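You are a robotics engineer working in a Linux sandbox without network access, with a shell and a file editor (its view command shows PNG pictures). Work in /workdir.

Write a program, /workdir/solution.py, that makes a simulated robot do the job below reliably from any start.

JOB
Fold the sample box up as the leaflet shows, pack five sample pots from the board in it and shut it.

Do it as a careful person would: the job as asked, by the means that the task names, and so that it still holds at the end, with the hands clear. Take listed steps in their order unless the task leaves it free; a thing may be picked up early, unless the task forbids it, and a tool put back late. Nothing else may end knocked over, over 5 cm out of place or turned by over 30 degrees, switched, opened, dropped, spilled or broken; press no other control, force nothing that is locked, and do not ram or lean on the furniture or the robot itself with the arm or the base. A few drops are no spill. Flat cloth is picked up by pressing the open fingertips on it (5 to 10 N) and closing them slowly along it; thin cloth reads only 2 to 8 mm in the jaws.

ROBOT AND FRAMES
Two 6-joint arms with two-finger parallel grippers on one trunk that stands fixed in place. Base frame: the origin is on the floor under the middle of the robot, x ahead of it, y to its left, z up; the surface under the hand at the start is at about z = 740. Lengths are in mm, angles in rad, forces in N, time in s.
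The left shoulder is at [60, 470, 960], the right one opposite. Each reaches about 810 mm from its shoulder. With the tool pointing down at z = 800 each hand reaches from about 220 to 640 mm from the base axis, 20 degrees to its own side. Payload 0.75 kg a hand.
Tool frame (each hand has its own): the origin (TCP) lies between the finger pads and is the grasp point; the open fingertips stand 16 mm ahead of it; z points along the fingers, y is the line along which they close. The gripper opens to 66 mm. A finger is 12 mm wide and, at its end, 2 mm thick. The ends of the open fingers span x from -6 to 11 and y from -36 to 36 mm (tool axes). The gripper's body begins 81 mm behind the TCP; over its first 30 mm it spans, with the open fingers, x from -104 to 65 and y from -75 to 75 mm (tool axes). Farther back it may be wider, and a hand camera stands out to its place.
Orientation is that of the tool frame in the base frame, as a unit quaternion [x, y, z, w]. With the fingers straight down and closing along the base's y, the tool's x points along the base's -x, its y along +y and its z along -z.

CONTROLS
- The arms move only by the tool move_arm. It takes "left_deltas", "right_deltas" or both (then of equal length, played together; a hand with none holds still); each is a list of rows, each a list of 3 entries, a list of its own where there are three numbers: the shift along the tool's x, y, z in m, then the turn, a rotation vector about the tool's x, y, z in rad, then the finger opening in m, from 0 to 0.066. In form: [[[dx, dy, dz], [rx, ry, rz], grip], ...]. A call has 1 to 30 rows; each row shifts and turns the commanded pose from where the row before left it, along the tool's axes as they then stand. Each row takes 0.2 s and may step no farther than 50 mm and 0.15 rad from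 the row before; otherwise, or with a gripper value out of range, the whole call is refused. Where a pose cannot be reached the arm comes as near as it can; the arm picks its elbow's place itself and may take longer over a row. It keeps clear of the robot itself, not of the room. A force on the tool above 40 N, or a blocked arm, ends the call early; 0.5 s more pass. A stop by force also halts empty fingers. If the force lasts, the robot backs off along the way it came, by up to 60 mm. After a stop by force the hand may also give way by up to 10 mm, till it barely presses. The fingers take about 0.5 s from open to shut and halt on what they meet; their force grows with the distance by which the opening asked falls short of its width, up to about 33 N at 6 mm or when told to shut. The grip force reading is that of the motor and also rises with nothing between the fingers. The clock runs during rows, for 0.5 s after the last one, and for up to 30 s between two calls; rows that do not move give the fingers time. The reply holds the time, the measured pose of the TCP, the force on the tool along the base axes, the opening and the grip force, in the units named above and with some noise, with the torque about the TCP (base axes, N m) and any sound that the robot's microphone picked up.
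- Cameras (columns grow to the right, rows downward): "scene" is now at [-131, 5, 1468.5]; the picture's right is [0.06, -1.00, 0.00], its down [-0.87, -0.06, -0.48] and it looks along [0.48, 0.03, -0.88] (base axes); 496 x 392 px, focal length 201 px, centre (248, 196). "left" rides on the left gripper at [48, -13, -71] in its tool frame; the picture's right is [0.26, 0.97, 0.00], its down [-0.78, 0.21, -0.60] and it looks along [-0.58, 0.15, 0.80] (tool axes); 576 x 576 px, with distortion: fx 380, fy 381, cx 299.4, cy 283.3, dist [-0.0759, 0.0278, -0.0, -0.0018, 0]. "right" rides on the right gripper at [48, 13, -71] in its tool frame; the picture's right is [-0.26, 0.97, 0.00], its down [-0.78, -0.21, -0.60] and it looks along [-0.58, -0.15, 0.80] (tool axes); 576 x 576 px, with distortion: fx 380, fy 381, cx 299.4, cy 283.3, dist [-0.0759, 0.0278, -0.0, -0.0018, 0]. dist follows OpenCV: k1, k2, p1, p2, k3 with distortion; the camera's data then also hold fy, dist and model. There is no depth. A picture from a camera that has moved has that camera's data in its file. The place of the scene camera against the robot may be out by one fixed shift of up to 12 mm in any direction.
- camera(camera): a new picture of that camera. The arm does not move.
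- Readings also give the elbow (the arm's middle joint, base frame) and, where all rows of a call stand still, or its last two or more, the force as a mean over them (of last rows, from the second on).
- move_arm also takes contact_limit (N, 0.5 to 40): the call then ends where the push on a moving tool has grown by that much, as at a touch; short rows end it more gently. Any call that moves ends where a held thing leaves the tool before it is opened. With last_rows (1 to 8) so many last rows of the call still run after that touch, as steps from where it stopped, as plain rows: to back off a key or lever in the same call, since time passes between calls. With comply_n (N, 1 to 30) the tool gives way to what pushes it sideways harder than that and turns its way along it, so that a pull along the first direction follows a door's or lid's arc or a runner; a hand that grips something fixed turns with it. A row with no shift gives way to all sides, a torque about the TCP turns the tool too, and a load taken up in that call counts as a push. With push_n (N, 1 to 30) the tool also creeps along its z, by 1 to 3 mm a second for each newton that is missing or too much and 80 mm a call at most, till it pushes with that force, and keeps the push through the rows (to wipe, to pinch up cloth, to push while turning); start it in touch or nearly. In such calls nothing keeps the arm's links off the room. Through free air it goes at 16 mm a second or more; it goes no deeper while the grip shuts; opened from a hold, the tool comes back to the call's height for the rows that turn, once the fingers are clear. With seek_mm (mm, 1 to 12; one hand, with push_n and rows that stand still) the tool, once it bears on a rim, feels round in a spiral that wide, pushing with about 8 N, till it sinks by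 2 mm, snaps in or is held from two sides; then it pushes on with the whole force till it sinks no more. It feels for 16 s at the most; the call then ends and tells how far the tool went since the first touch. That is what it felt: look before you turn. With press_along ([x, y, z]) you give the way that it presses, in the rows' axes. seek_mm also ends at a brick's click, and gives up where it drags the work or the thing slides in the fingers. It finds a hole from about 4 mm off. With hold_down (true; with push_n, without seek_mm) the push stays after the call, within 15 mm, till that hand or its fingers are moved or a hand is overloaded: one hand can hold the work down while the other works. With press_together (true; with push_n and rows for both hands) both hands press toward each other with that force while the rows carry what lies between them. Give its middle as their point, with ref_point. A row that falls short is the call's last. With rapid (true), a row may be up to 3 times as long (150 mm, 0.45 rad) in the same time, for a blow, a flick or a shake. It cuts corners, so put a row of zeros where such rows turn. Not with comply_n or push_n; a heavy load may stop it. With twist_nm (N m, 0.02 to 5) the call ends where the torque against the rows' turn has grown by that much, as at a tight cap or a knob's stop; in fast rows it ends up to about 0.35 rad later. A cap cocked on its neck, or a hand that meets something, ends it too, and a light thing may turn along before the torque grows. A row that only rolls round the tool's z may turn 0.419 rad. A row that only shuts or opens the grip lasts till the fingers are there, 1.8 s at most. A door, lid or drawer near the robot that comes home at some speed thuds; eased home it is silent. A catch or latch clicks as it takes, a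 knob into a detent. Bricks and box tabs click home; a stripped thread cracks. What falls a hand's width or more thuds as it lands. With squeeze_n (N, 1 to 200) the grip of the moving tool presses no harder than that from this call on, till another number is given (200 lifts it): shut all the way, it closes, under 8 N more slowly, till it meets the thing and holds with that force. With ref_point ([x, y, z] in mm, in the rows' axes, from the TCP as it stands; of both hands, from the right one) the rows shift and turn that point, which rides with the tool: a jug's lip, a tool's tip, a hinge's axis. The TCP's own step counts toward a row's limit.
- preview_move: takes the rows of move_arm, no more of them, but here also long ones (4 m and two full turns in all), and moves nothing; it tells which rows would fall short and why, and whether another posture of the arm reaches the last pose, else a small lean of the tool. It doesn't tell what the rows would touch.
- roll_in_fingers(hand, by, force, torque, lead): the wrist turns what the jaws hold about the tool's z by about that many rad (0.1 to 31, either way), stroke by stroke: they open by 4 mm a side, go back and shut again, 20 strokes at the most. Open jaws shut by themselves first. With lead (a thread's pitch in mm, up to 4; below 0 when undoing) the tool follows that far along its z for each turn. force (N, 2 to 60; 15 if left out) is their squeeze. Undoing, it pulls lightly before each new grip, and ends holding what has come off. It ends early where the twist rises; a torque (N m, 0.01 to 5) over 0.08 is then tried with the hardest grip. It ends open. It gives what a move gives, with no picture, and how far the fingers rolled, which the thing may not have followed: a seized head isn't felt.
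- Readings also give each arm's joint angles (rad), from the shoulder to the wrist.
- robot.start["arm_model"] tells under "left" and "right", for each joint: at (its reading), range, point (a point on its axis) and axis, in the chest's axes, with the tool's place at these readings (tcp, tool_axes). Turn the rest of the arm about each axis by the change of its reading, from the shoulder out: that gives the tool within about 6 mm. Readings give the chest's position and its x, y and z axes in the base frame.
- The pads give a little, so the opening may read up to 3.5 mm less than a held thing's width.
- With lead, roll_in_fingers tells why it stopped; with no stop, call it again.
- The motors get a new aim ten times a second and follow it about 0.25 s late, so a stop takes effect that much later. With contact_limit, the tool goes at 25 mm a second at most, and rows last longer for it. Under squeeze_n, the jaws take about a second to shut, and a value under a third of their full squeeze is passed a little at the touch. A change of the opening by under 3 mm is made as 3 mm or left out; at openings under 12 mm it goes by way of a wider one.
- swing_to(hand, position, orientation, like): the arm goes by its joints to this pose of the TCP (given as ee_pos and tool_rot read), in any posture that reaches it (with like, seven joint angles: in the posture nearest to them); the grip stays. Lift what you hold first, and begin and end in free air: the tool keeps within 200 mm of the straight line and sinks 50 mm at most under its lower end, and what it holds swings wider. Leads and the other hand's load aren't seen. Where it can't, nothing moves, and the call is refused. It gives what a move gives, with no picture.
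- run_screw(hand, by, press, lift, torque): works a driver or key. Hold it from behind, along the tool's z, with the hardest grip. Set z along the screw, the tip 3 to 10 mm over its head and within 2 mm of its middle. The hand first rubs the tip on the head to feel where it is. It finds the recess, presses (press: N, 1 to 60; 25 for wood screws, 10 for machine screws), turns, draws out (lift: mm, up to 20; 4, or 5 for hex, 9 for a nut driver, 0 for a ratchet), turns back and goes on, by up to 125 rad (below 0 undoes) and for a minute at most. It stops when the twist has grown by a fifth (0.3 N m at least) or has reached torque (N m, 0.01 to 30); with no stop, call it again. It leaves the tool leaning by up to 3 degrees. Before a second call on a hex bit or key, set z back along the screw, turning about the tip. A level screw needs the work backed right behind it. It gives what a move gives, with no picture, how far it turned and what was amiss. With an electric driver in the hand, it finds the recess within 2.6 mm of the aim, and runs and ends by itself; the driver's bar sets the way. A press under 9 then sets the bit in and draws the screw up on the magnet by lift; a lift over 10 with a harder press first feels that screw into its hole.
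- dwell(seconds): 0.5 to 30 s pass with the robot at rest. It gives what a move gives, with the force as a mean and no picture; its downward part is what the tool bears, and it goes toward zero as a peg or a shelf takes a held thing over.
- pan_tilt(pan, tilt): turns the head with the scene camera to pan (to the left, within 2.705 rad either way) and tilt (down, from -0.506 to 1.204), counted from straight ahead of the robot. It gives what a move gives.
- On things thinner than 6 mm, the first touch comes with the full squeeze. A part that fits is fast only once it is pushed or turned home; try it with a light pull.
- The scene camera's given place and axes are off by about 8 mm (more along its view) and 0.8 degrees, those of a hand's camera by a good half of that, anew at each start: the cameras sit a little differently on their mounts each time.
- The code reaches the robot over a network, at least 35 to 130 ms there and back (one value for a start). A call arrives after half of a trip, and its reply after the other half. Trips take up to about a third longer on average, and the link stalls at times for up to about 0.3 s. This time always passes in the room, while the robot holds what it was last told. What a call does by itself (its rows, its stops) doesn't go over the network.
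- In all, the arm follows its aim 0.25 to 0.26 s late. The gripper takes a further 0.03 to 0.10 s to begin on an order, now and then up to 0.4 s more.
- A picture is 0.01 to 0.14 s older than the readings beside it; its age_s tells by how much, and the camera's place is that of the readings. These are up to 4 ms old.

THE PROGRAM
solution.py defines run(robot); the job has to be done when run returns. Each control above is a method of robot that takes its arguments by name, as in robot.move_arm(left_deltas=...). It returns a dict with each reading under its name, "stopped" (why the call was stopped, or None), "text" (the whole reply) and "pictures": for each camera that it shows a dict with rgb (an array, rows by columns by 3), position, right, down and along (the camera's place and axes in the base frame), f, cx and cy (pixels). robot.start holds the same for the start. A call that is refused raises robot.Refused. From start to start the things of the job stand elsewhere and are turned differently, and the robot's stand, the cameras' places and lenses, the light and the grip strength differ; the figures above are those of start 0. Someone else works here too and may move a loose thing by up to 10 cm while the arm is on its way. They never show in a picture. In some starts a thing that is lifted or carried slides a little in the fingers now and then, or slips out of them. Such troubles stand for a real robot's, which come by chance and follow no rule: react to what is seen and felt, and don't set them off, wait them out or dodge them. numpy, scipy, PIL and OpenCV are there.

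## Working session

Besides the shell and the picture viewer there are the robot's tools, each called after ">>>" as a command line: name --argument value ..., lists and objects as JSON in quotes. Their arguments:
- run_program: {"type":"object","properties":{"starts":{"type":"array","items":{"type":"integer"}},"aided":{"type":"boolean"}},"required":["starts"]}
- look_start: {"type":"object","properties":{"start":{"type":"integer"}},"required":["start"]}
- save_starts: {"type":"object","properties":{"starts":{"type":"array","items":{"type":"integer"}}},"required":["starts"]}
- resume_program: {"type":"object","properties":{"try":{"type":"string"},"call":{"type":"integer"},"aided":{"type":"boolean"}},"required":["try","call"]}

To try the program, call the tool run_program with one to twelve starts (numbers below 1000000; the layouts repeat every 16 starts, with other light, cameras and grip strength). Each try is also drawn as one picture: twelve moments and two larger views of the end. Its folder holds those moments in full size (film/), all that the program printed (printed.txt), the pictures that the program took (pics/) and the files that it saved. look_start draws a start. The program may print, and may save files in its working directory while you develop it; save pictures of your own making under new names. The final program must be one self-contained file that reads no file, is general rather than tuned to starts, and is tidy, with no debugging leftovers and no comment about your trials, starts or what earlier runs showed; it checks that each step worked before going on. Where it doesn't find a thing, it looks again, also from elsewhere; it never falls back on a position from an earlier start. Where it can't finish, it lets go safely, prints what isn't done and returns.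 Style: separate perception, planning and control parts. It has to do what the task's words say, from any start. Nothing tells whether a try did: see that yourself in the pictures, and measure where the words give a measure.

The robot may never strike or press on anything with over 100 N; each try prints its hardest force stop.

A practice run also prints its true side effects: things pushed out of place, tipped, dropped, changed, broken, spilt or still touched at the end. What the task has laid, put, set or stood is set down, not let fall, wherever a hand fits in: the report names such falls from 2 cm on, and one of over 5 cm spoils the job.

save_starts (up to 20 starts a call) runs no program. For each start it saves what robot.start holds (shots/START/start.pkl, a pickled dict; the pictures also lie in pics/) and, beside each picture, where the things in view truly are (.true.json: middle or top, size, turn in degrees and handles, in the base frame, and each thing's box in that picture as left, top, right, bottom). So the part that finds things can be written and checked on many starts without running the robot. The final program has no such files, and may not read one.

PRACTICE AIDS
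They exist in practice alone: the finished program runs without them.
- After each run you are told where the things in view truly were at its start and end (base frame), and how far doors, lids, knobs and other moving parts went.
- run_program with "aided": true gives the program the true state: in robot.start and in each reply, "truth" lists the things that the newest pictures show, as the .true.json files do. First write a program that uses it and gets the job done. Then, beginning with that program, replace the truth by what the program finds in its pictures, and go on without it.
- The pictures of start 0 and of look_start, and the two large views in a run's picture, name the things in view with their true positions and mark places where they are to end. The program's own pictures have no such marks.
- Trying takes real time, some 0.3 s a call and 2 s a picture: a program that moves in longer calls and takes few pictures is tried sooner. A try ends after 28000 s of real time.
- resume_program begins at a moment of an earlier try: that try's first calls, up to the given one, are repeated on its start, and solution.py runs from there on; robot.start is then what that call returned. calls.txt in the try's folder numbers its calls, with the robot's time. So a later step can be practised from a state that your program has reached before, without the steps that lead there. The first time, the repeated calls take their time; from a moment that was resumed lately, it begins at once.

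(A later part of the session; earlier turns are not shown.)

```bash
cd /workdir && cat src/a_base.py
```

```text
"""Fold a roll-end sample box, pack five pots in it and shut it.

Parts: geometry, models (arms, hands, box), perception, planning, control, and the job itself.
Lengths are in mm. Joint angles are in rad, all other angles in degrees. The box frame has its origin on the table
under the middle of the base panel, Y toward the lid and X to the right as seen from the front wall.
"""
import functools
import itertools
import re
from dataclasses import dataclass, field, replace

import cv2
import numpy as np
from scipy.ndimage import map_coordinates
from scipy.sparse import coo_matrix
from scipy.sparse.csgraph import dijkstra
from scipy.spatial.distance import cdist
from scipy.spatial.transform import Rotation, Slerp


class Trouble(Exception):
    """A step cannot go on as it was planned."""


# ======================================================================================================================
# Geometry
# ======================================================================================================================

X, Y, Z = np.eye(3)


def sind(angle):
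    return np.sin(np.radians(angle))


def cosd(angle):
    return np.cos(np.radians(angle))


def unit(v):
    v = np.asarray(v, float)
    return v / np.maximum(np.linalg.norm(v, axis=-1, keepdims=True), 1e-12)


def spin(axis, angle):
    """Rotation matrices about coordinate axis 0, 1 or 2 for any array of angles in rad."""
    angle = np.asarray(angle, float)
    i, j = (axis + 1) % 3, (axis + 2) % 3
    rot = np.zeros(angle.shape + (3, 3))
    rot[..., axis, axis] = 1
    rot[..., i, i] = rot[..., j, j] = np.cos(angle)
    rot[..., j, i] = np.sin(angle)
    rot[..., i, j] = -rot[..., j, i]
    return rot


def turn(axis, degrees):
    return spin(axis, np.radians(degrees))


def from_rotvec(v):
    return cv2.Rodrigues(np.asarray(v, float))[0]


def to_rotvec(rot):
    return Rotation.from_matrix(rot).as_rotvec()


def rotate(rot, v):
    return (rot @ np.asarray(v, float)[..., None])[..., 0]


def wrap(degrees):
    return (degrees + 180.0) % 360.0 - 180.0


def vectors(x, y, z):
    return np.stack(np.broadcast_arrays(x, y, z), axis=-1).astype(float)


def ramp(start, end, step):
    """Even values after start, up to and with end, at most step apart."""
    start, end = np.asarray(start, float), np.asarray(end, float)
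    count = max(1, int(np.ceil(np.linalg.norm(end - start) / step)))
    return np.linspace(start, end, count + 1)[1:]


def polyline(points, step):
    points = np.asarray(points, float)
    return np.concatenate([points[:1]] + [ramp(a, b, step) for a, b in zip(points, points[1:])])


@dataclass
class Frame:
    origin: np.ndarray
    rot: np.ndarray

    @staticmethod
    def flat(x, y, yaw, z=0.0):
        return Frame(np.array([x, y, z], float), turn(2, yaw))

    @staticmethod
    def of_step(step):
        """The frame that is shifted by the first three numbers and turned by the last three."""
        return Frame(np.array(step[:3], float), from_rotvec(np.radians(step[3:])))

    def __matmul__(self, inner):
        return Frame(self.out(inner.origin), self.rot @ inner.rot)

    def inverse(self):
        return Frame(self.into(np.zeros(3)), self.rot.T)

    def out(self, points):
        return np.asarray(points, float) @ self.rot.T + self.origin

    def into(self, points):
        return (np.asarray(points, float) - self.origin) @ self.rot


@dataclass
class Solid:
    """A block whose upright edges may be rounded off, up to a cylinder."""
    frame: Frame
    half: tuple
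    rounding: float = 0.0

    def distance(self, points):
        beyond = np.abs(self.frame.into(points)) - self.half
        flat = beyond[..., :2] + self.rounding
        side = np.hypot(*np.moveaxis(np.maximum(flat, 0), -1, 0)) + np.minimum(flat.max(-1), 0) - self.rounding
        top = beyond[..., 2]
        return np.hypot(np.maximum(side, 0), np.maximum(top, 0)) + np.minimum(np.maximum(side, top), 0)

    def hides(self, eye, points, margin=0.0):
        start = self.frame.into(eye)
        ray = self.frame.into(points) - start + 1e-9
        half = np.add(self.half, margin)
        one, other = (-half - start) / ray, (half - start) / ray
        return np.maximum(np.minimum(one, other).max(-1), 0) < np.minimum(np.maximum(one, other).min(-1), 1)


# ======================================================================================================================
# Models: arms and hands
# ======================================================================================================================

HANDS = ('left', 'right')
OTHER = {'left': 'right', 'right': 'left'}
TABLE_Z = 740.0
SHOULDER = {'left': np.array([60.0, 470.0, 960.0]), 'right': np.array([60.0, -470.0, 960.0])}
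UPPER_ARM, FOREARM, WRIST_TO_TCP = np.array([59.5, 0.0, 300.0]), 300.0, 199.8
JOINT_RANGE = np.array([[-3.054, 3.054], [-1.815, 1.2217], [0.3, 3.107], [-3.054, 3.054], [0.25, 2.199], [-3.054, 3.054]])
JOINT_STIFFNESS = np.array([75.0, 262.0, 330.0, 70.0, 145.0, 18.0])
FULL_GAP, TIP_AHEAD = 66.0, 16.0
TABLE = Solid(Frame.flat(510, 200, 0, TABLE_Z), (290, 500, 100))
PLINTH = Solid(Frame.flat(-67, 0, 0, 805), (250, 700, 33))


class Arm:
    """Where the links of one arm are, for an array of joint angles."""

    def __init__(self, hand, q):
        q = np.asarray(q, float)
        waist = spin(2, q[..., 0])
        upper = waist @ spin(1, q[..., 1])
        fore = upper @ spin(1, q[..., 2])
        rolled = fore @ spin(2, q[..., 3])
        self.rot = rolled @ spin(1, q[..., 4]) @ spin(2, q[..., 5])
        self.shoulder = np.broadcast_to(SHOULDER[hand], q.shape[:-1] + (3,))
        self.elbow = self.shoulder + upper @ UPPER_ARM
        self.wrist = self.elbow + fore[..., 2] * FOREARM
        self.tcp = self.wrist + self.rot[..., 2] * WRIST_TO_TCP
        self.axes = np.stack([waist[..., 2], waist[..., 1], waist[..., 1], fore[..., 2], rolled[..., 1],
                              self.rot[..., 2]], axis=-2)
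        self.pivots = np.stack([self.shoulder] * 2 + [self.elbow] + [self.wrist] * 3, axis=-2)

    def torques(self, point, force):
        """Joint torques in N m that go with a force at a point of the hand."""
        levers = np.cross(self.axes, point[..., None, :] - self.pivots)
        return (levers * np.asarray(force, float)[..., None, :]).sum(-1) / 1000

    def weight_torques(self):
        fore = self.wrist - self.elbow
        masses = [(0.8, self.shoulder + 0.75 * (self.elbow - self.shoulder), 1), (0.35, self.elbow + 0.35 * fore, 2),
                  (0.42, self.elbow + 0.83 * fore, 3), (0.12, self.wrist + 46 * self.rot[..., 2], 4),
                  (0.75, self.wrist + self.rot @ np.array([-10.0, 0.0, 110.0]), 5)]
        return sum(self.torques(place, -9.81 * mass * Z) * (np.arange(6) <= last) for mass, place, last in masses)

    def balls(self, gap):
        """Centres of the balls that cover fingers, hand and forearm, in the order of BALL_RADII."""
        hand = hand_balls(gap) @ np.swapaxes(self.rot, -1, -2) + self.tcp[..., None, :]
        fore = self.wrist[..., None, :] + FOREARM_BALLS[:, None] * (self.elbow - self.wrist)[..., None, :]
        return np.concatenate([hand, fore], axis=-2)


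def solve_arm(hand, tcp, rot):
    """Joint angles for tool poses, elbow up and wrist bent down. Beyond its length the arm is stretched out."""
    x, y, z = np.moveaxis(tcp - rot[..., 2] * WRIST_TO_TCP - SHOULDER[hand], -1, 0)
    upper, offset = np.linalg.norm(UPPER_ARM), np.arctan2(UPPER_ARM[0], UPPER_ARM[2])
    cosine = np.clip((x * x + y * y + z * z - upper ** 2 - FOREARM ** 2) / (2 * upper * FOREARM), -1, 1)
    bend = np.arccos(cosine)
    waist = np.arctan2(y, x)
    shoulder = np.arctan2(np.hypot(x, y), z) - np.arctan2(FOREARM * np.sin(bend), upper + FOREARM * cosine) - offset
    wrist = np.swapaxes(spin(2, waist) @ spin(1, shoulder + bend + offset), -1, -2) @ rot
    return np.stack([waist, shoulder, bend + offset, np.arctan2(wrist[..., 1, 2], wrist[..., 0, 2]),
                     np.arccos(np.clip(wrist[..., 2, 2], -1, 1)), np.arctan2(wrist[..., 2, 1], -wrist[..., 2, 0])], -1)


def cover_hand():
    """Balls (x, y, z, radius) in the tool frame, for shut fingers, and the finger that each one rides on."""
    finger = [(x, y, z, r) for xs, y, z, r in [((1, 7), 1.7, 13, 2.6), ((-1, 9), 4, 4, 4), ((-3, 10), 6, -6, 6),
                                               ((-5, 12), 9, -18, 8), ((-10, 3, 16), 13, -33, 10),
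                                               ((-16, 2, 19), 16, -48, 12), ((-10, 10), 17, -64, 12)] for x in xs]
    body = [(x, y, -85, 13) for x in (-9, 9) for y in (-64, -43, -21, 0, 21, 43, 64)]
    body += [(x, y, z, 20) for x in (-19, -2) for y in (-13, 13) for z in (-110, -135)]
    body += [(x, y, z, 17) for x, z in ((-97, -113), (-76, -121), (-50, -118)) for y in (-9, 9)]
    body += [(x, y, -84, 14) for x in (32, 52) for y in (-13, 13)]
    body += [(-3, 0, z, 40) for z in (-165, -195)]
    balls = [(x, side * y, z, r) for side in (-1, 1) for x, y, z, r in finger] + body
    return np.array(balls, float), np.repeat([-1.0, 1.0, 0.0], [len(finger), len(finger), len(body)])


HAND_BALLS, BALL_SIDES = cover_hand()
FOREARM_BALLS = np.linspace(0.15, 0.9, 6)
BALL_RADII = np.r_[HAND_BALLS[:, 3], np.full(len(FOREARM_BALLS), 36.0)]
ON_FINGER = np.r_[BALL_SIDES != 0, np.zeros(len(FOREARM_BALLS), bool)]


def hand_balls(gap):
    return HAND_BALLS[:, :3] + np.multiply.outer(np.asarray(gap, float) / 2, BALL_SIDES)[..., None] * Y


def hand_rot(heading=0.0, tilt=0.0, lean=0.0, flip=1):
    """Fingers down, closing along the heading; the wrist tilts toward the heading and leans to the left of it.

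    The finger at flip * y of the tool is the one that lies ahead."""
    upright = np.array([[0.0, flip, 0.0], [flip, 0.0, 0.0], [0.0, 0.0, -1.0]])
    return turn(2, heading) @ turn(1, tilt) @ turn(0, -np.asarray(lean, float)) @ upright


def fingertip(rot, side=0, gap=0.0):
    """In the tool frame, the lowest point of one finger's end (side +-1) or the point between the two (side 0)."""
    return vectors(4 - 5 * np.clip(10 * rot[..., 2, 0], -1, 1), np.multiply(side, gap) / 2, TIP_AHEAD)


@dataclass
class Stroke:
    """Poses of a hand in a row, with the finger gap, the opening to ask for, and the force to exert at the tip."""
    tcp: np.ndarray
    rot: np.ndarray
    tip: np.ndarray
    gap: np.ndarray
    grip: np.ndarray
    force: np.ndarray

    @staticmethod
    def of_tip(points, rot, gap=0.0, side=0, grip=None, force=(0, 0, 0)):
        points, rot = np.atleast_2d(np.asarray(points, float)), np.asarray(rot, float).reshape(-1, 3, 3)
        count = max(len(points), len(rot), np.size(gap), np.size(grip), len(np.atleast_2d(force)))
        rot, gap = np.broadcast_to(rot, (count, 3, 3)), np.broadcast_to(np.asarray(gap, float), count)
        points = np.broadcast_to(points, (count, 3))
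        grip = np.clip(np.broadcast_to(gap if grip is None else grip, count), 0, FULL_GAP)
        return Stroke(points - rotate(rot, fingertip(rot, side, gap)), rot, points, gap, grip,
                      np.broadcast_to(np.asarray(force, float), (count, 3)))

    def __len__(self):
        return len(self.tcp)

    def __add__(self, other):
        return Stroke(*(np.concatenate(pair) for pair in zip(vars(self).values(), vars(other).values())))

    def __getitem__(self, rows):
        rows = [rows] if np.isscalar(rows) else rows
        return Stroke(*(part[rows] for part in vars(self).values()))

    def placed(self, frame):
        return Stroke(frame.out(self.tcp), frame.rot @ self.rot, frame.out(self.tip), self.gap, self.grip,
                      self.force @ frame.rot.T)

    def shifted(self, by):
        return replace(self, tcp=self.tcp + by, tip=self.tip + by)

    def turned(self, rot):
        """The same way of the tip, with the hand turned about it."""
        return replace(self, tcp=self.tip + (self.tcp - self.tip) @ rot.T, rot=rot @ self.rot)

    def onward(self, by, step):
        """A straight move on from the last pose."""
        shifts = ramp(np.zeros(3), by, step)
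        return self[[-1] * len(shifts)].shifted(shifts)

    def pushing(self, force):
        return replace(self, force=np.broadcast_to(np.asarray(force, float), self.force.shape))

    def opened(self, gap):
        return replace(self, gap=np.full(len(self), float(gap)), grip=np.full(len(self), float(gap)))


# ======================================================================================================================
# Models: the box and the things around it
# ======================================================================================================================

CARD = 3.0
POT_RADIUS, POT_HEIGHT, POT_LID, POT_COUNT = 21.0, 25.0, 9.0, 5
BOARD_HALF = (80.0, 120.0, 4.5)
LEAFLET_SHEET = np.array([(-210, -96.5, 0), (210, -96.5, 0), (210, 40, 265), (-210, 40, 265)])
TAB_SPAN, TAB_LENGTH, SLOT_SPAN, SLOT_ROW = (39, 72), 2.8, (38, 74), (-69.5, -65.5)


@dataclass
class Panel:
    """A panel of the flat blank: its outline, the middle of its crease, and the heading from it to its parent."""
    parent: str
    crease: tuple
    heading: float
    outline: list

    def __post_init__(self):
        self.outline = np.array(self.outline, float)
        self.frame = Frame.flat(*self.crease, self.heading)
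        self.length = -self.frame.into(vectors(*self.outline.T, 0))[:, 0].min()

    def mirrored(self):
        return Panel(self.parent.replace('right', 'left'), (-self.crease[0], self.crease[1]), 180 - self.heading,
                     self.outline[::-1] * (-1, 1))

    def folded(self, angle):
        """The move that takes the flat panel to this angle against its parent."""
        hinge = self.frame.origin + Z * CARD / 2
        rot = self.frame.rot @ turn(1, angle) @ self.frame.rot.T
        return Frame(hinge - rot @ hinge, rot)


def cut_blank():
    def both(half):
        return half + [(-x, y) for x, y in half[::-1]]

    panels = {
        'base': Panel('', (0, 0), 0, both([(101.5, -74), (101.5, 74)])),
        'right side': Panel('base', (101.5, 0), 180, [(101.5, -70.7), (150.8, -70.7), (150.8, 70.8), (101.5, 70.8)]),
        'right front ear': Panel('right side', (126, -70.7), 90,
                                 [(104.2, -70.7), (104.2, -129.8), (139, -129.8), (148.7, -110), (148.7, -70.7)]),
        'right back ear': Panel('right side', (126, 70.8), -90,
                                [(103.5, 70.8), (148.5, 70.8), (148.5, 108.5), (138.5, 128.6), (103.5, 128.6)]),
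        'front wall': Panel('base', (0, -74), 90, both([(102.4, -123.4), (102.4, -74)])),
        'wall top': Panel('front wall', (0, -123.4), 90, both([(98.3, -130.1), (98.5, -123.4)])),
        'inner wall': Panel('wall top', (0, -130.1), 90, both([(96.7, -175.6), (98.3, -130.1)])),
        'back wall': Panel('base', (0, 74), -90, both([(101.3, 74), (101.3, 123.2)])),
        'lid': Panel('back wall', (0, 123.2), -90, both([(96.8, 123.2), (96.8, 261.2)])),
        'right lid wing': Panel('lid', (96.8, 207), 180, [(96.8, 129), (106.5, 133), (115.8, 140.7), (125.7, 153.5),
                                                          (136.4, 174.6), (136.4, 239), (96.8, 253.8)]),
        'lid flap': Panel('lid', (0, 261.5), -90, both([(90.8, 261.5), (79.3, 300)])),
    }
    panels.update({name.replace('right', 'left'): p.mirrored() for name, p in panels.items() if 'right' in name})
    return panels


PANELS = cut_blank()


@dataclass
class Box:
    x: float
    y: float
    yaw: float
    angles: dict = field(default_factory=lambda: dict.fromkeys(list(PANELS)[1:], 0.0))

    @property
    def frame(self):
        return on_table(self.place)

    @property
    def place(self):
        return np.array([self.x, self.y, self.yaw])

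    def at(self, place):
        return Box(*map(float, place), dict(self.angles))

    def bent(self, angles):
        return Box(self.x, self.y, self.yaw, {**self.angles, **angles})

    def panel_frames(self):
        """For each panel, the frame that takes its points in the flat blank to where they now are."""
        frames = {'base': self.frame}
        for name, angle in self.angles.items():
            frames[name] = frames[PANELS[name].parent] @ PANELS[name].folded(angle)
        return frames

    def solids(self):
        result = {}
        for name, frame in self.panel_frames().items():
            low, high = PANELS[name].outline.min(0), PANELS[name].outline.max(0)
            result[name] = Solid(frame @ Frame.flat(*(low + high) / 2, 0, CARD / 2), (*(high - low) / 2, CARD / 2))
        return result

    def raised_solids(self):
        return {name: solid for name, solid in self.solids().items() if solid.frame.origin[2] > TABLE_Z + 1.5 * CARD}

    def rim(self, step):
        """Points along the outlines of all panels."""
        return np.concatenate([frame.out(polyline(vectors(*np.r_[PANELS[name].outline, PANELS[name].outline[:1]].T,
                                                          CARD / 2), step)[1:])
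                               for name, frame in self.panel_frames().items()])


def on_table(place):
    return Frame.flat(*place, TABLE_Z)


def board_solid(place):
    return Solid(on_table(place) @ Frame.flat(0, 0, 0, BOARD_HALF[2]), BOARD_HALF)


def leaflet_solids(place):
    """The leaning sheet and the plate that it stands on."""
    (half, foot, _), (_, top, height) = LEAFLET_SHEET[1:3]
    sheet = Frame(np.array([0, (foot + top) / 2, height / 2]), turn(0, np.degrees(np.arctan2(height, top - foot))))
    return [Solid(on_table(place) @ sheet, (half, np.hypot(height, top - foot) / 2, 2)),
            Solid(on_table(place) @ Frame.flat(0, 0, 0, 10), (half, -foot, 10))]


def pot_solid(foot):
    return Solid(Frame.flat(foot[0], foot[1], 0, foot[2] + POT_HEIGHT / 2), (POT_RADIUS, POT_RADIUS, POT_HEIGHT / 2),
                 POT_RADIUS)
```

```bash
cd /workdir && cat src/d_control.py
```

```text
# ======================================================================================================================
# Control
# ======================================================================================================================

SAG = np.array([0.0, 2.1, 2.0, 6.0, 3.0, 0.0]) / 1000
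FRICTION = np.array([0.3, 5.6, 4.5, 2.3, 3.3, 2.5]) / 1000
FRICTION_PER_LOAD = np.array([0.0, 1.0, 1.0, 5.0, 3.0, 0.0]) / 1000
ROW_SHIFT, ROW_TURN, ROW_JOINT, ROWS_PER_CALL, MOST_PAUSES = 42.0, 0.14, 0.17, 30, 8


@dataclass
class Servo:
    """What is known of one arm: the joint angles ordered and aimed at, and the way that each joint last went."""
    ordered: np.ndarray
    aim: np.ndarray
    grip: float
    drift: np.ndarray = field(default_factory=lambda: np.zeros(6))
    in_step: bool = False


class Rig:
    """Moves the soft arms to true poses, allowing for their calibration, sag, friction and load."""

    def __init__(self, robot):
        self.robot, self.reading = robot, robot.start
        self.calibration = first_calibrations(robot.start)
        self.servo = {hand: Servo(self.read_joints(hand), self.read_joints(hand), self.gap(hand)) for hand in HANDS}

    def read_joints(self, hand):
        return read_joints(self.reading, hand)

    def joints(self, hand):
        return self.read_joints(hand) + self.calibration[hand].joints

    def gap(self, hand):
        return read_gap(self.reading, hand)

    def balls(self, hand):
        return Arm(hand, self.joints(hand)).balls(self.gap(hand))[None]

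    def force(self, hand):
        return np.array(self.reading[hand + '_ft_force'], float)

    def torque(self, hand):
        return np.array(self.reading[hand + '_torque'], float)

    def pose(self, hand, side=0):
        """Where the hand truly is, as a stroke of one pose."""
        arm, gap = Arm(hand, self.joints(hand)), self.gap(hand)
        tip = arm.tcp + self.calibration[hand].shift + arm.rot @ fingertip(arm.rot, side, gap)
        return Stroke.of_tip(tip, arm.rot, gap, side, self.servo[hand].grip)

    def locate(self, hand, stroke):
        """Where the point of the hand truly is that the stroke's last pose has as its tip."""
        now = self.pose(hand)
        return now.tcp[0] + now.rot[0] @ stroke.rot[-1].T @ (stroke.tip[-1] - stroke.tcp[-1])

    def follow(self, hand, stroke, **options):
        """Plays a stroke; tells whether it ran to its end."""
        calibration = self.calibration[hand]
        joints = solve_arm(hand, stroke.tcp - calibration.shift, stroke.rot)
        if joint_room(hand, joints).min() < -15:
            raise Trouble(f'a pose is beyond the reach of the {hand} arm')
        load = Arm(hand, joints).torques(stroke.tip - calibration.shift, stroke.force)
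        return self.follow_joints(hand, joints, stroke.grip, load, **options)

    def follow_joints(self, hand, joints, grips, load=0.0, carrying=False, **options):
        """Unless a thing is being carried, it is no reason to stop that the fingers lose touch."""
        servo, other = self.servo[hand], self.servo[OTHER[hand]]
        orders, grips = self.orders_for(hand, joints, load), np.broadcast_to(grips, len(joints))
        done, pauses = 0, 0
        while done < len(orders):
            rows, served, kept = [], [], other.ordered
            for number in range(done, len(orders)):
                more = self.rows_between(hand, servo.ordered, orders[number], grips[number])
                if len(rows) + len(more) > ROWS_PER_CALL and rows:
                    break
                rows, served = rows + more, served + [number] * len(more)
                servo.ordered, servo.grip = orders[number], float(grips[number])
            done = served[-1] + 1
            if not self.call('move_arm', **{hand + '_deltas': rows}, **options):
                row, pauses = re.search(r'row (\d+).*left the tool', self.reading['stopped']), pauses + 1
                if carrying or not row or pauses > MOST_PAUSES:
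                    return False
                self.restore(OTHER[hand], kept)
                done = min(served[int(row[1]) - 1] + 1, len(orders) - 1)
        return True

    def orders_for(self, hand, joints, load):
        servo, aims = self.servo[hand], joints - self.calibration[hand].joints
        weights = Arm(hand, joints).weight_torques()
        orders = aims + load / JOINT_STIFFNESS - SAG * weights
        for aim, order, weight in zip(aims, orders, weights):
            servo.drift, servo.aim = np.clip(servo.drift + (aim - servo.aim) / 0.004, -1, 1), aim
            order += servo.drift * (FRICTION + FRICTION_PER_LOAD * np.abs(weight))
        return np.clip(orders, JOINT_RANGE[:, 0] + 0.002, JOINT_RANGE[:, 1] - 0.002)

    def restore(self, hand, order):
        """Gives a hand back the order that a stop has taken from it."""
        servo = self.servo[hand]
        rows, servo.ordered = self.rows_between(hand, servo.ordered, order, servo.grip), order
        self.call('move_arm', **{hand + '_deltas': rows})

    @staticmethod
    def rows_between(hand, start, end, grip):
        for count in itertools.count(max(1, int(np.ceil(np.abs(end - start).max() / ROW_JOINT)))):
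            arm = Arm(hand, np.linspace(start, end, count + 1))
            back = np.swapaxes(arm.rot[:-1], 1, 2)
            shifts, turns = rotate(back, np.diff(arm.tcp, axis=0)), to_rotvec(back @ arm.rot[1:])
            if np.linalg.norm(shifts, axis=1).max() <= ROW_SHIFT and np.linalg.norm(turns, axis=1).max() <= ROW_TURN:
                return [[list(shift / 1000), list(by), float(grip) / 1000] for shift, by in zip(shifts, turns)]

    def call(self, control, **arguments):
        try:
            self.reading = getattr(self.robot, control)(**arguments)
        except self.robot.Refused as refusal:
            for hand in HANDS:
                self.lose_step(hand)
            raise Trouble(f'{control} was refused: {refusal}') from None
        if self.reading['stopped']:
            for hand in HANDS:
                self.lose_step(hand)
        return not self.reading['stopped']

    def lose_step(self, hand):
        """The robot's own aim for this hand is no longer known exactly."""
        servo = self.servo[hand]
        servo.ordered, servo.in_step = self.read_joints(hand), False

    def regain_step(self, hand):
        """In free air, sets the robot's aim to the one on record, which rows can only change by steps."""
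        servo = self.servo[hand]
        if not servo.in_step:
            arm = Arm(hand, servo.ordered)
            servo.in_step = self.call('swing_to', hand=hand, position=arm.tcp.tolist(),
                                      orientation=Rotation.from_matrix(arm.rot).as_quat().tolist())

    def move(self, hand, stroke, **options):
        if not self.follow(hand, stroke, **options):
            raise Trouble(f'the {hand} hand was stopped: {self.reading["stopped"]}')

    def wait(self, seconds):
        self.call('dwell', seconds=seconds)

    def press(self, hand, pose, newtons):
        """Lowers a fingertip from just above onto the level surface that the pose names, and presses on it."""
        calibration = self.calibration[hand]
        self.move(hand, pose[[0] * 3].shifted(vectors(0, 0, [6, 3, 0])) + pose.pushing(-newtons / 2 * Z)
                  + pose[[0, 0]].pushing(-newtons * Z))
        found = self.locate(hand, pose)[2] - pose.tip[0, 2]
        if abs(found) > 8 or self.force(hand)[2] < newtons / 4:
            raise Trouble(f'the {hand} hand did not come to press where it should')
        calibration.shift = calibration.shift - Z * found
        self.servo[hand].aim = self.read_joints(hand)

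    def picture(self, camera):
        self.wait(0.5)
        reply = self.robot.camera(camera=camera)
        return View(camera, reply['pictures'][camera], self.reading, self.calibration)
```

```bash
cd /workdir && sed -n 1,330p src/c_plan.py
```

```text
# ======================================================================================================================
# Planning: room for the arms
# ======================================================================================================================

WRIST_REACH, BODY_MARGIN, HAND_MARGIN, FINGER_MARGIN, AMPLE = 597.0, 8.0, 14.0, 2.0, 20.0


@dataclass
class World:
    """All that is known of the table: places of box, board and leaflet, feet of loose pots, spots of packed ones."""
    box: Box
    board: np.ndarray
    leaflet: np.ndarray
    pots: list
    packed: list = field(default_factory=list)

    def fixtures(self):
        leaflet = [] if self.leaflet is None else leaflet_solids(self.leaflet)
        return [PLINTH, board_solid(self.board), *leaflet, *map(pot_solid, self.pots)]

    def contents(self):
        return [pot_solid(self.box.frame.out([x, y, CARD])) for x, y in self.packed]

    def bent(self, angles):
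        return replace(self, box=self.box.bent(angles))

    def at(self, place):
        return replace(self, box=self.box.at(place))


def joint_room(hand, joints):
    """For each posture, how far it is from the ends of the arm's range, in mm at the hand."""
    ends = np.minimum(joints - JOINT_RANGE[:, 0], JOINT_RANGE[:, 1] - joints).min(-1)
    upper = np.linalg.norm(UPPER_ARM)
    bend = joints[..., 2] - np.arctan2(UPPER_ARM[0], UPPER_ARM[2])
    stretch = np.sqrt(upper ** 2 + FOREARM ** 2 + 2 * upper * FOREARM * np.cos(bend))
    return np.minimum(200 * (ends - 0.09), WRIST_REACH - stretch)


def ball_room(balls, world, touching=()):
    """For each posture, the mm that hand and forearm have to spare. The fingers may touch the panels named."""
    clear = np.where(ON_FINGER, np.inf, balls[..., 2] - TABLE_Z - CARD)
    for solid in world.fixtures() + world.contents():
        clear = np.minimum(clear, solid.distance(balls))
    for name, solid in world.box.raised_solids().items():
        clear = np.minimum(clear, np.where(ON_FINGER & (name in touching), np.inf, solid.distance(balls)))
    clear = clear - BALL_RADII
    return np.where(ON_FINGER, 3 * (clear - FINGER_MARGIN), clear - BODY_MARGIN).min(-1)


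def room_between(balls, others):
    """For each posture of one arm, the mm to spare from all the postures of the other."""
    gaps = cdist(balls.reshape(-1, 3), others.reshape(-1, 3)) - np.tile(BALL_RADII, others[..., 0, 0].size)
    return (gaps.min(-1).reshape(balls.shape[:-1]) - BALL_RADII).min(-1) - HAND_MARGIN


def park_joints(hand):
    waist = 40.0 if hand == 'left' else 0.0
    return solve_arm(hand, SHOULDER[hand] + vectors(200 * cosd(waist), 200 * sind(waist), 80), hand_rot(waist + 90))


def plan_travel(hand, start, goal, gap, world, others):
    """Joint angles along a free way between two postures, lifting the arm as far as needed."""
    def spare(joints):
        balls = Arm(hand, joints).balls(gap)
        return np.minimum(ball_room(balls, world), room_between(balls, others))

    def lifted(joints, by):
        return joints - by * np.eye(6)[1]

    needed, park = min(6.0, spare(np.array([start, goal])).min() - 1), park_joints(hand)
    lifts = sorted(itertools.product((0, 0.12, 0.25, 0.4, 0.6), repeat=2), key=sum)
    routes = [[lifted(start, a), lifted(goal, b)] for a, b in lifts]
    routes += [[lifted(start, a), np.r_[start[0], park[1:3], start[3:]], np.r_[goal[0], park[1:3], goal[3:]], lifted(goal, b)]
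               for a, b in lifts]
    for route in routes:
        if spare(polyline([start, *route, goal], 0.06)).min() >= needed:
            return polyline([start, *route, goal], 0.17)[1:]
    raise Trouble(f'there is no free way for the {hand} arm')


def leaning(hand, points, lean, roll):
    """Fingers down, the wrist leaning toward the arm's shoulder."""
    x, y, _ = np.moveaxis(SHOULDER[hand] - points, -1, 0)
    return hand_rot(np.degrees(np.arctan2(y, x)), lean) @ turn(2, roll)


def plan_view(hand, seat, points, distance, world, others, near, taken=()):
    """A posture in which the hand's camera sees most of these points, from another side than in the views already taken."""
    target = points.mean(0)
    lean, roll, factor = grid(np.arange(-30, 46, 7.5), np.arange(-180, 180, 15.0), [0.8, 1.0, 1.25]).T
    rots = leaning(hand, target, lean, roll)
    along = rots @ seat.rot[:, 2]
    tcps = target - along * (distance * factor)[:, None] - rots @ seat.origin
    joints = solve_arm(hand, tcps, rots)
    rays = unit((points - tcps[:, None]) @ rots - seat.origin)
    fingers = hand_balls(FULL_GAP)[BALL_SIDES != 0] - seat.origin
    hidden = ((fingers ** 2).sum(-1) - (rays @ fingers.T) ** 2 < (HAND_BALLS[BALL_SIDES != 0, 3] + 3) ** 2).any(-1)
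    seen = ~hidden & (np.abs(rays @ seat.rot[:, :2]).max(-1) < 0.7 * rays @ seat.rot[:, 2])
    merit = (80 * seen.mean(-1) - 60 * np.hypot(along[:, 0], along[:, 1]) ** 2 - 50 * np.abs(factor - 1)
             - 4 * np.abs(joints - near).max(-1))
    for view in taken:
        merit += 25 * np.minimum(np.linalg.norm(rots[:, :, 0] - view.carrier().rot[:, 0], axis=-1), 1.4)
    reachable = np.flatnonzero(joint_room(hand, joints) > 5)
    balls = Arm(hand, joints[reachable]).balls(FULL_GAP)
    free = reachable[(ball_room(balls, world) > 12) & (room_between(balls, others) > 10)
                     & (balls[..., 2].min(-1) > TABLE_Z + 70)]
    return joints[free[np.argmax(merit[free])]] if len(free) else None


# ======================================================================================================================
# Planning: the strokes of each step, in the frame of the box
# ======================================================================================================================

@dataclass(eq=False)
class Way:
    """One way to do a step: named strokes, the panels that the fingers touch, and the panel angles passed through."""
    strokes: dict
    touching: tuple = ()
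    stages: tuple = ({},)
    held_on: tuple = ()
    cost: float = 0.0
    frame: Frame = field(default_factory=lambda: Frame.flat(0, 0, 0))

    def __post_init__(self):
        self.outline = sum((s[np.unique(np.linspace(0, len(s) - 1, 4).astype(int))] for s in self.strokes.values()),
                           next(iter(self.strokes.values()))[0]).placed(self.frame)


@dataclass
class Plan:
    """A way, the hand that takes it, and the pose in which the other hand holds the box down."""
    way: Way
    hand: str
    merit: float
    hold: Stroke = None


def on_flap(radius, angle, inward=0.0):
    """In the frame of a crease, a point of its flap."""
    return vectors(-radius * cosd(angle) + inward * sind(angle), 0, CARD / 2 + radius * sind(angle) + inward * cosd(angle))


def seating(flip, lean, beyond=6.0, behind=4.0):
    """One finger comes down beyond a flap's edge, and the hand tilts till the other one stands behind the crease."""
    outer = vectors(behind - FULL_GAP + 1, 0, 0)
    return {'descend': Stroke.of_tip(outer + np.r_[vectors(-beyond, 0, [75, 45, 22, 12, 7]), ramp([-beyond, 0, 7], 7 * Z, 4)],
                                     hand_rot(0, -5, lean, flip), FULL_GAP, -flip),
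            'seat': Stroke.of_tip(outer, hand_rot(0, SEAT_TILTS, lean, flip), FULL_GAP, -flip, force=-14 * Z)}


def pumping(length, starts, flip, lean, behind=4.0):
    """The outer finger takes the flap by its edge, and the hand rocks on the inner one to lift it.

    The flap keeps a part of each lift, so that the next one, from the next of these angles, takes it higher."""
    push, strokes = -20 * Z, {}
    for number, start in enumerate(starts):
        anchor = vectors(2 if number else behind, 0, CARD)
        to_edge = on_flap(length, start + np.r_[np.linspace(0, 2.1, 8), 2.8, 4, ramp(4, PUMP, 4)], -CARD / 2) - anchor
        slopes = np.degrees(np.arctan2(to_edge[:, 2], -to_edge[:, 0]))
        tilts = slopes - slopes[0] + LEVEL_TILT + start / 20
        gaps = np.linalg.norm(to_edge, axis=1) * cosd(slopes - tilts)
        closing = np.r_[FULL_GAP, ramp(FULL_GAP, gaps[0], 5), [gaps[0]] * 3]
        rots, opening = hand_rot(0, tilts, lean, flip), np.minimum(gaps[-1] + 3 + 5 * np.arange(9), FULL_GAP)
        strokes[f'pinch {number}'] = Stroke.of_tip(anchor, rots[0], closing, flip,
                                                   np.where(closing > gaps[0], closing, gaps[0] - OVERCLOSE), push)
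        strokes[f'rock {number}'] = Stroke.of_tip(anchor, rots[1:], gaps[1:], flip, gaps[1:] - OVERCLOSE, push)
        ease = Stroke.of_tip(anchor, hand_rot(0, np.linspace(tilts[-1], 2, 9), lean, flip), opening, flip)
        strokes[f'ease {number}'] = (strokes[f'rock {number}'][[-1, -1]] + ease).pushing(LIGHT_PUSH)
    return strokes


def forking(length, flip, lean):
    """From the end of the prising, the fingers go round the lifted flap and shut on it."""
    tilt, gap, lifted, radius = -30.0, 34.0, 19.0, length - 16
    upward, across = vectors(sind(tilt), 0, cosd(tilt)), vectors(cosd(tilt), 0, -sind(tilt))
    beside = on_flap(length, lifted, -CARD / 2) - 3 * across
    under = beside - upward * (beside[2] - 3) / upward[2]
    share = np.linspace(0, 1, 9)[1:]
    fork = Stroke.of_tip(np.linspace(vectors(4 - FULL_GAP, 0, 9), under, 9)[1:], hand_rot(0, 4 + (tilt - 4) * share, lean, flip),
                         FULL_GAP + (gap - FULL_GAP) * share ** 2, -flip)
    gaps = np.maximum(gap * (1 - 1.2 * share), 0)
    shut = Stroke.of_tip(np.linspace(under + across * gap / 2, on_flap(radius, 90 + tilt), 9)[1:],
                         hand_rot(0, tilt, lean, flip), gaps)
    return {'fork': fork, 'shut': shut + shut[[-1, -1]]}, radius


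def swinging(radius, start, end, flip, lean, gap=0.0):
    angles = ramp(start, end, 6)
    return Stroke.of_tip(on_flap(radius, angles), hand_rot(0, angles - 90, lean, flip), gap)


def creasing(start, behind, points, overclose, flip, lean):
    """With a standing flap between the fingers, one goes down behind it and the other presses it over by these points."""
    anchor, push = vectors(behind, 0, CARD), -18 * Z
    over = Stroke.of_tip(anchor + 10 * Z, hand_rot(0, 3, lean, flip), FULL_GAP, flip)
    to_flap = np.r_[vectors([-64], 0, [3]), points - anchor]
    gaps = np.linalg.norm(to_flap, axis=1)
    crease = Stroke.of_tip(anchor, hand_rot(0, np.degrees(np.arctan2(to_flap[:, 2], -to_flap[:, 0])), lean, flip), gaps, flip,
                           gaps - overclose, push)
    part = Stroke.of_tip(np.linspace(start, anchor + 10 * Z, 7)[1:], hand_rot(0, np.linspace(-15, 3, 7)[1:], lean, flip),
                         np.minimum(np.linspace(0, 80, 7)[1:], FULL_GAP), flip)
    return {'part': part, 'anchor': over.shifted(-10 * Z), 'crease': crease,
            'leave': replace(crease, grip=gaps + 4)[np.r_[-1, len(gaps) - 1:0:-2]].pushing(LIGHT_PUSH) + over + over.onward(70 * Z, 20)}


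LEVEL_TILT, SEAT_TILTS = -np.degrees(np.arcsin(CARD / FULL_GAP)), np.arange(-5, 1.1, 0.5)
PUMP, OVERCLOSE, SWING, EAR_PEAK, LIGHT_PUSH = 43.0, 11.0, 128.0, 147.0, -10 * Z
FLAP_PEAKS = {'left side': 158.0, 'right side': 158.0, 'left lid wing': 172.0,
              'right lid wing': 172.0, 'lid flap': 116.0}
HEM_TILT = 40.0
LEANS = (0, -12, 12, -24, 24)


def rest_angle(peak):
    """Where a crease springs back to."""
    return 0.65 * (peak - 11)


@functools.cache
def flap_ways(name):
    """Ways to fold a flap while its parent lies flat."""
    panel, peak, ways = PANELS[name], FLAP_PEAKS[name], []
    angles, swing = ramp(70, peak, 8), min(peak, SWING)
    points = np.r_[vectors([-14], 0, [17]), on_flap(np.linspace(24, 30, len(angles)), angles, -CARD / 2)]
    for along, flip, lean in itertools.product((0, -22, 22), (1, -1), LEANS):
        fork, radius = forking(panel.length, flip, lean)
        strokes = {**seating(flip, lean), **pumping(panel.length, (0, 17), flip, lean), **fork,
                   'fold': swinging(radius, 60, swing, flip, lean), 'return': swinging(radius, swing, rest_angle(swing), flip, lean)}
        if peak > swing:
            strokes.update(creasing(on_flap(radius, rest_angle(swing)), 46, points, 0, flip, lean))
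        else:
            opened = strokes['return'][[-1] * 3].opened(34)
            strokes['leave'] = opened + opened.onward(-60 * opened.rot[0, :, 2], 20)
        ways.append(Way(strokes, (name,), ({name: 60}, {name: swing}), (), abs(along) / 8 + abs(lean) / 3,
                        panel.frame @ Frame.flat(0, along, 0)))
    return tuple(ways)


def hemming(flip, lean):
    """The fingers close in on the narrow wall top and take it along as the hand tilts, a little farther each time."""
    def anchored(tilts, gaps, grips, newtons):
        return Stroke.of_tip(vectors(3, 0, CARD), hand_rot(0, tilts, lean, flip), gaps, flip, grips, -newtons * Z)

    gaps, opening = np.r_[ramp(38, 7, 4), 7, 7, 7], np.linspace(12, 24, 9)
    above = anchored(-6, 24, 24, 0).shifted(8 * Z)
    return {'close': anchored(1, gaps, np.where(gaps > 7, gaps, 0), 18), 'first hem': anchored(ramp(1, 30, 3), 7, 0, 16),
            'first ease': anchored(np.linspace(30, -6, 9), opening - 3, opening, 10),
            'shut': anchored(-6, [20, 16, 12, 8, 8, 8, 8], [20, 16, 12, 0, 0, 0, 0], 16),
            'hem': anchored(ramp(-6, HEM_TILT, 3), 7, 0, 16),
            'ease': anchored(np.linspace(HEM_TILT, -6, 9), opening - 3, opening, 10),
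            'leave': above + above.opened(40).shifted(5 * X).onward(70 * Z, 20)}


@functools.cache
def hem_ways():
    """Ways to crease the wall top and the inner wall while the front wall lies flat."""
    ways, flap, behind = [], ('wall top', 'inner wall'), 7.0
    length = sum(PANELS[name].length for name in flap)
    for along, flip, lean in itertools.product((0, -15, 15), (1, -1), LEANS[:3]):
        strokes = {**seating(flip, lean, behind=behind), **pumping(length, (0, 10, 18, 24, 28, 31, 33, 35), flip, lean, behind), **hemming(flip, lean)}
        ways.append(Way(strokes, flap, ({'wall top': 60}, {'wall top': 130}), (), abs(along) / 8 + abs(lean) / 3,
                        PANELS['wall top'].frame @ Frame.flat(0, along, 0)))
    return tuple(ways)


@functools.cache
def ear_ways(name):
    """One finger stands inside the ear, and the other comes round it from outside and takes the ear along.

    The first sweep keeps the finger flat on the ear, so that it cannot push the side wall over and jam the ear."""
    ear, side = PANELS[name], PANELS[PANELS[name].parent]
    outward, onward = -side.frame.rot[:, 0], -ear.frame.rot[:, 0]
    corner, push = vectors(side.crease[0], ear.crease[1], CARD), -16 * Z

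    def beside_ear(radius, angle, clear):
        radius, angle, clear = (np.reshape(value, (-1, 1)) for value in (radius, angle, clear))
        return (corner + radius * (cosd(angle) * onward - sind(angle) * outward)
                + clear * (sind(angle) * onward + cosd(angle) * outward))

    def sweeping(radius, start, end, least, flip):
        angles = np.r_[[start] * 3, ramp(start, end, 7)]
        anchor = beside_ear(radius, end, -CARD / 2)[0]
        outer = beside_ear(np.maximum(radius * cosd(end - angles), least), angles, np.r_[28, 20, 13, np.linspace(7, 0, len(angles) - 3)])
        x, y, _ = (anchor - outer).T
        gaps = np.minimum(np.hypot(x, y), FULL_GAP)
        return Stroke.of_tip(anchor, hand_rot(np.degrees(np.arctan2(y, x)), np.interp(gaps, [5, 40], [0, 4]), 0, flip), gaps, flip)

    ways = []
    for flip in (1, -1):
        sweeps = [sweeping(*sweep, flip) for sweep in EAR_SWEEPS]
        strokes = {'descend': sweeps[0][[0] * 3].shifted(vectors(0, 0, [75, 45, 15]))}
        for number, (sweep, onward_sweep) in enumerate(zip(sweeps, sweeps[1:] + [None])):
            back = sweep[[-1, -1, -2, -3, -4, -5, -6, -8, -10, 1, 0, 0]].pushing(LIGHT_PUSH)
            if onward_sweep:
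                above = Stroke.of_tip(np.linspace(sweep.tip[0], onward_sweep.tip[0], 5) + 10 * Z, Slerp([0, 4], Rotation.from_matrix(
                    [sweep.rot[0], onward_sweep.rot[0]]))(range(5)).as_matrix(), FULL_GAP, flip)
            else:
                above = back.onward(70 * Z, 18).pushing(0)
            strokes.update({f'anchor {number}': sweep[0], f'return {number}': back + above,
                            f'sweep {number}': (sweep + replace(sweep[[-1] * 2], grip=np.zeros(2))).pushing(push)})
        ways.append(Way(strokes, (name, ear.parent), tuple({name: angle} for angle in (0, 60, EAR_PEAK))))
    return tuple(ways)


EAR_SWEEPS = ((47, 0, 56, 26), (40, 26, 110, 30), (50, 58, EAR_PEAK, 30))
FRONT = ('front wall', 'wall top', 'inner wall', 'left front ear', 'right front ear')
SIDES = ('left side', 'right side')
ROLLED = dict.fromkeys(FRONT + SIDES, 90.0)
RIDGE = 53.5


def rolling(flip, lean):
    """The outer finger stands the front wall up, the inner one takes the inner wall down, and both squeeze it home."""
    angles = np.r_[14, 22, ramp(22, 90, 6)]
    tilts = np.interp(angles, [20, 60], [2, 20])
    ridge = on_flap(RIDGE, angles, -CARD / 2)
    outer = ridge - np.interp(angles, [14, 90], [8, 14])[:, None] * vectors(sind(tilts), 0, cosd(tilts))
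    stand = Stroke.of_tip(outer, hand_rot(0, tilts, lean, flip), FULL_GAP, -flip, force=np.outer(angles / 90, 5 * X))
    tilts = ramp(20, -30, 6)
    rear = Stroke.of_tip(vectors(-CARD / 2 - 14 * sind(np.maximum(tilts, 0)), 0, np.linspace(43, 45, len(tilts))),
                         hand_rot(0, tilts, lean, flip), FULL_GAP, -flip, force=3 * X)

    def outside(heights, tilts, gaps, grips, inward, down):
        return Stroke.of_tip(vectors(-CARD / 2, 0, heights), hand_rot(0, tilts, lean, flip), gaps, -flip, grips,
                             vectors(inward, 0, np.negative(down)))

    gaps, tilts, heights, down = polyline([(FULL_GAP, -30, 45, 0), (35, -30, 45, 0), (35, -3, 44, 4), (36, 2, 30, 5), (36, 2, 9, 3)], 4).T
```

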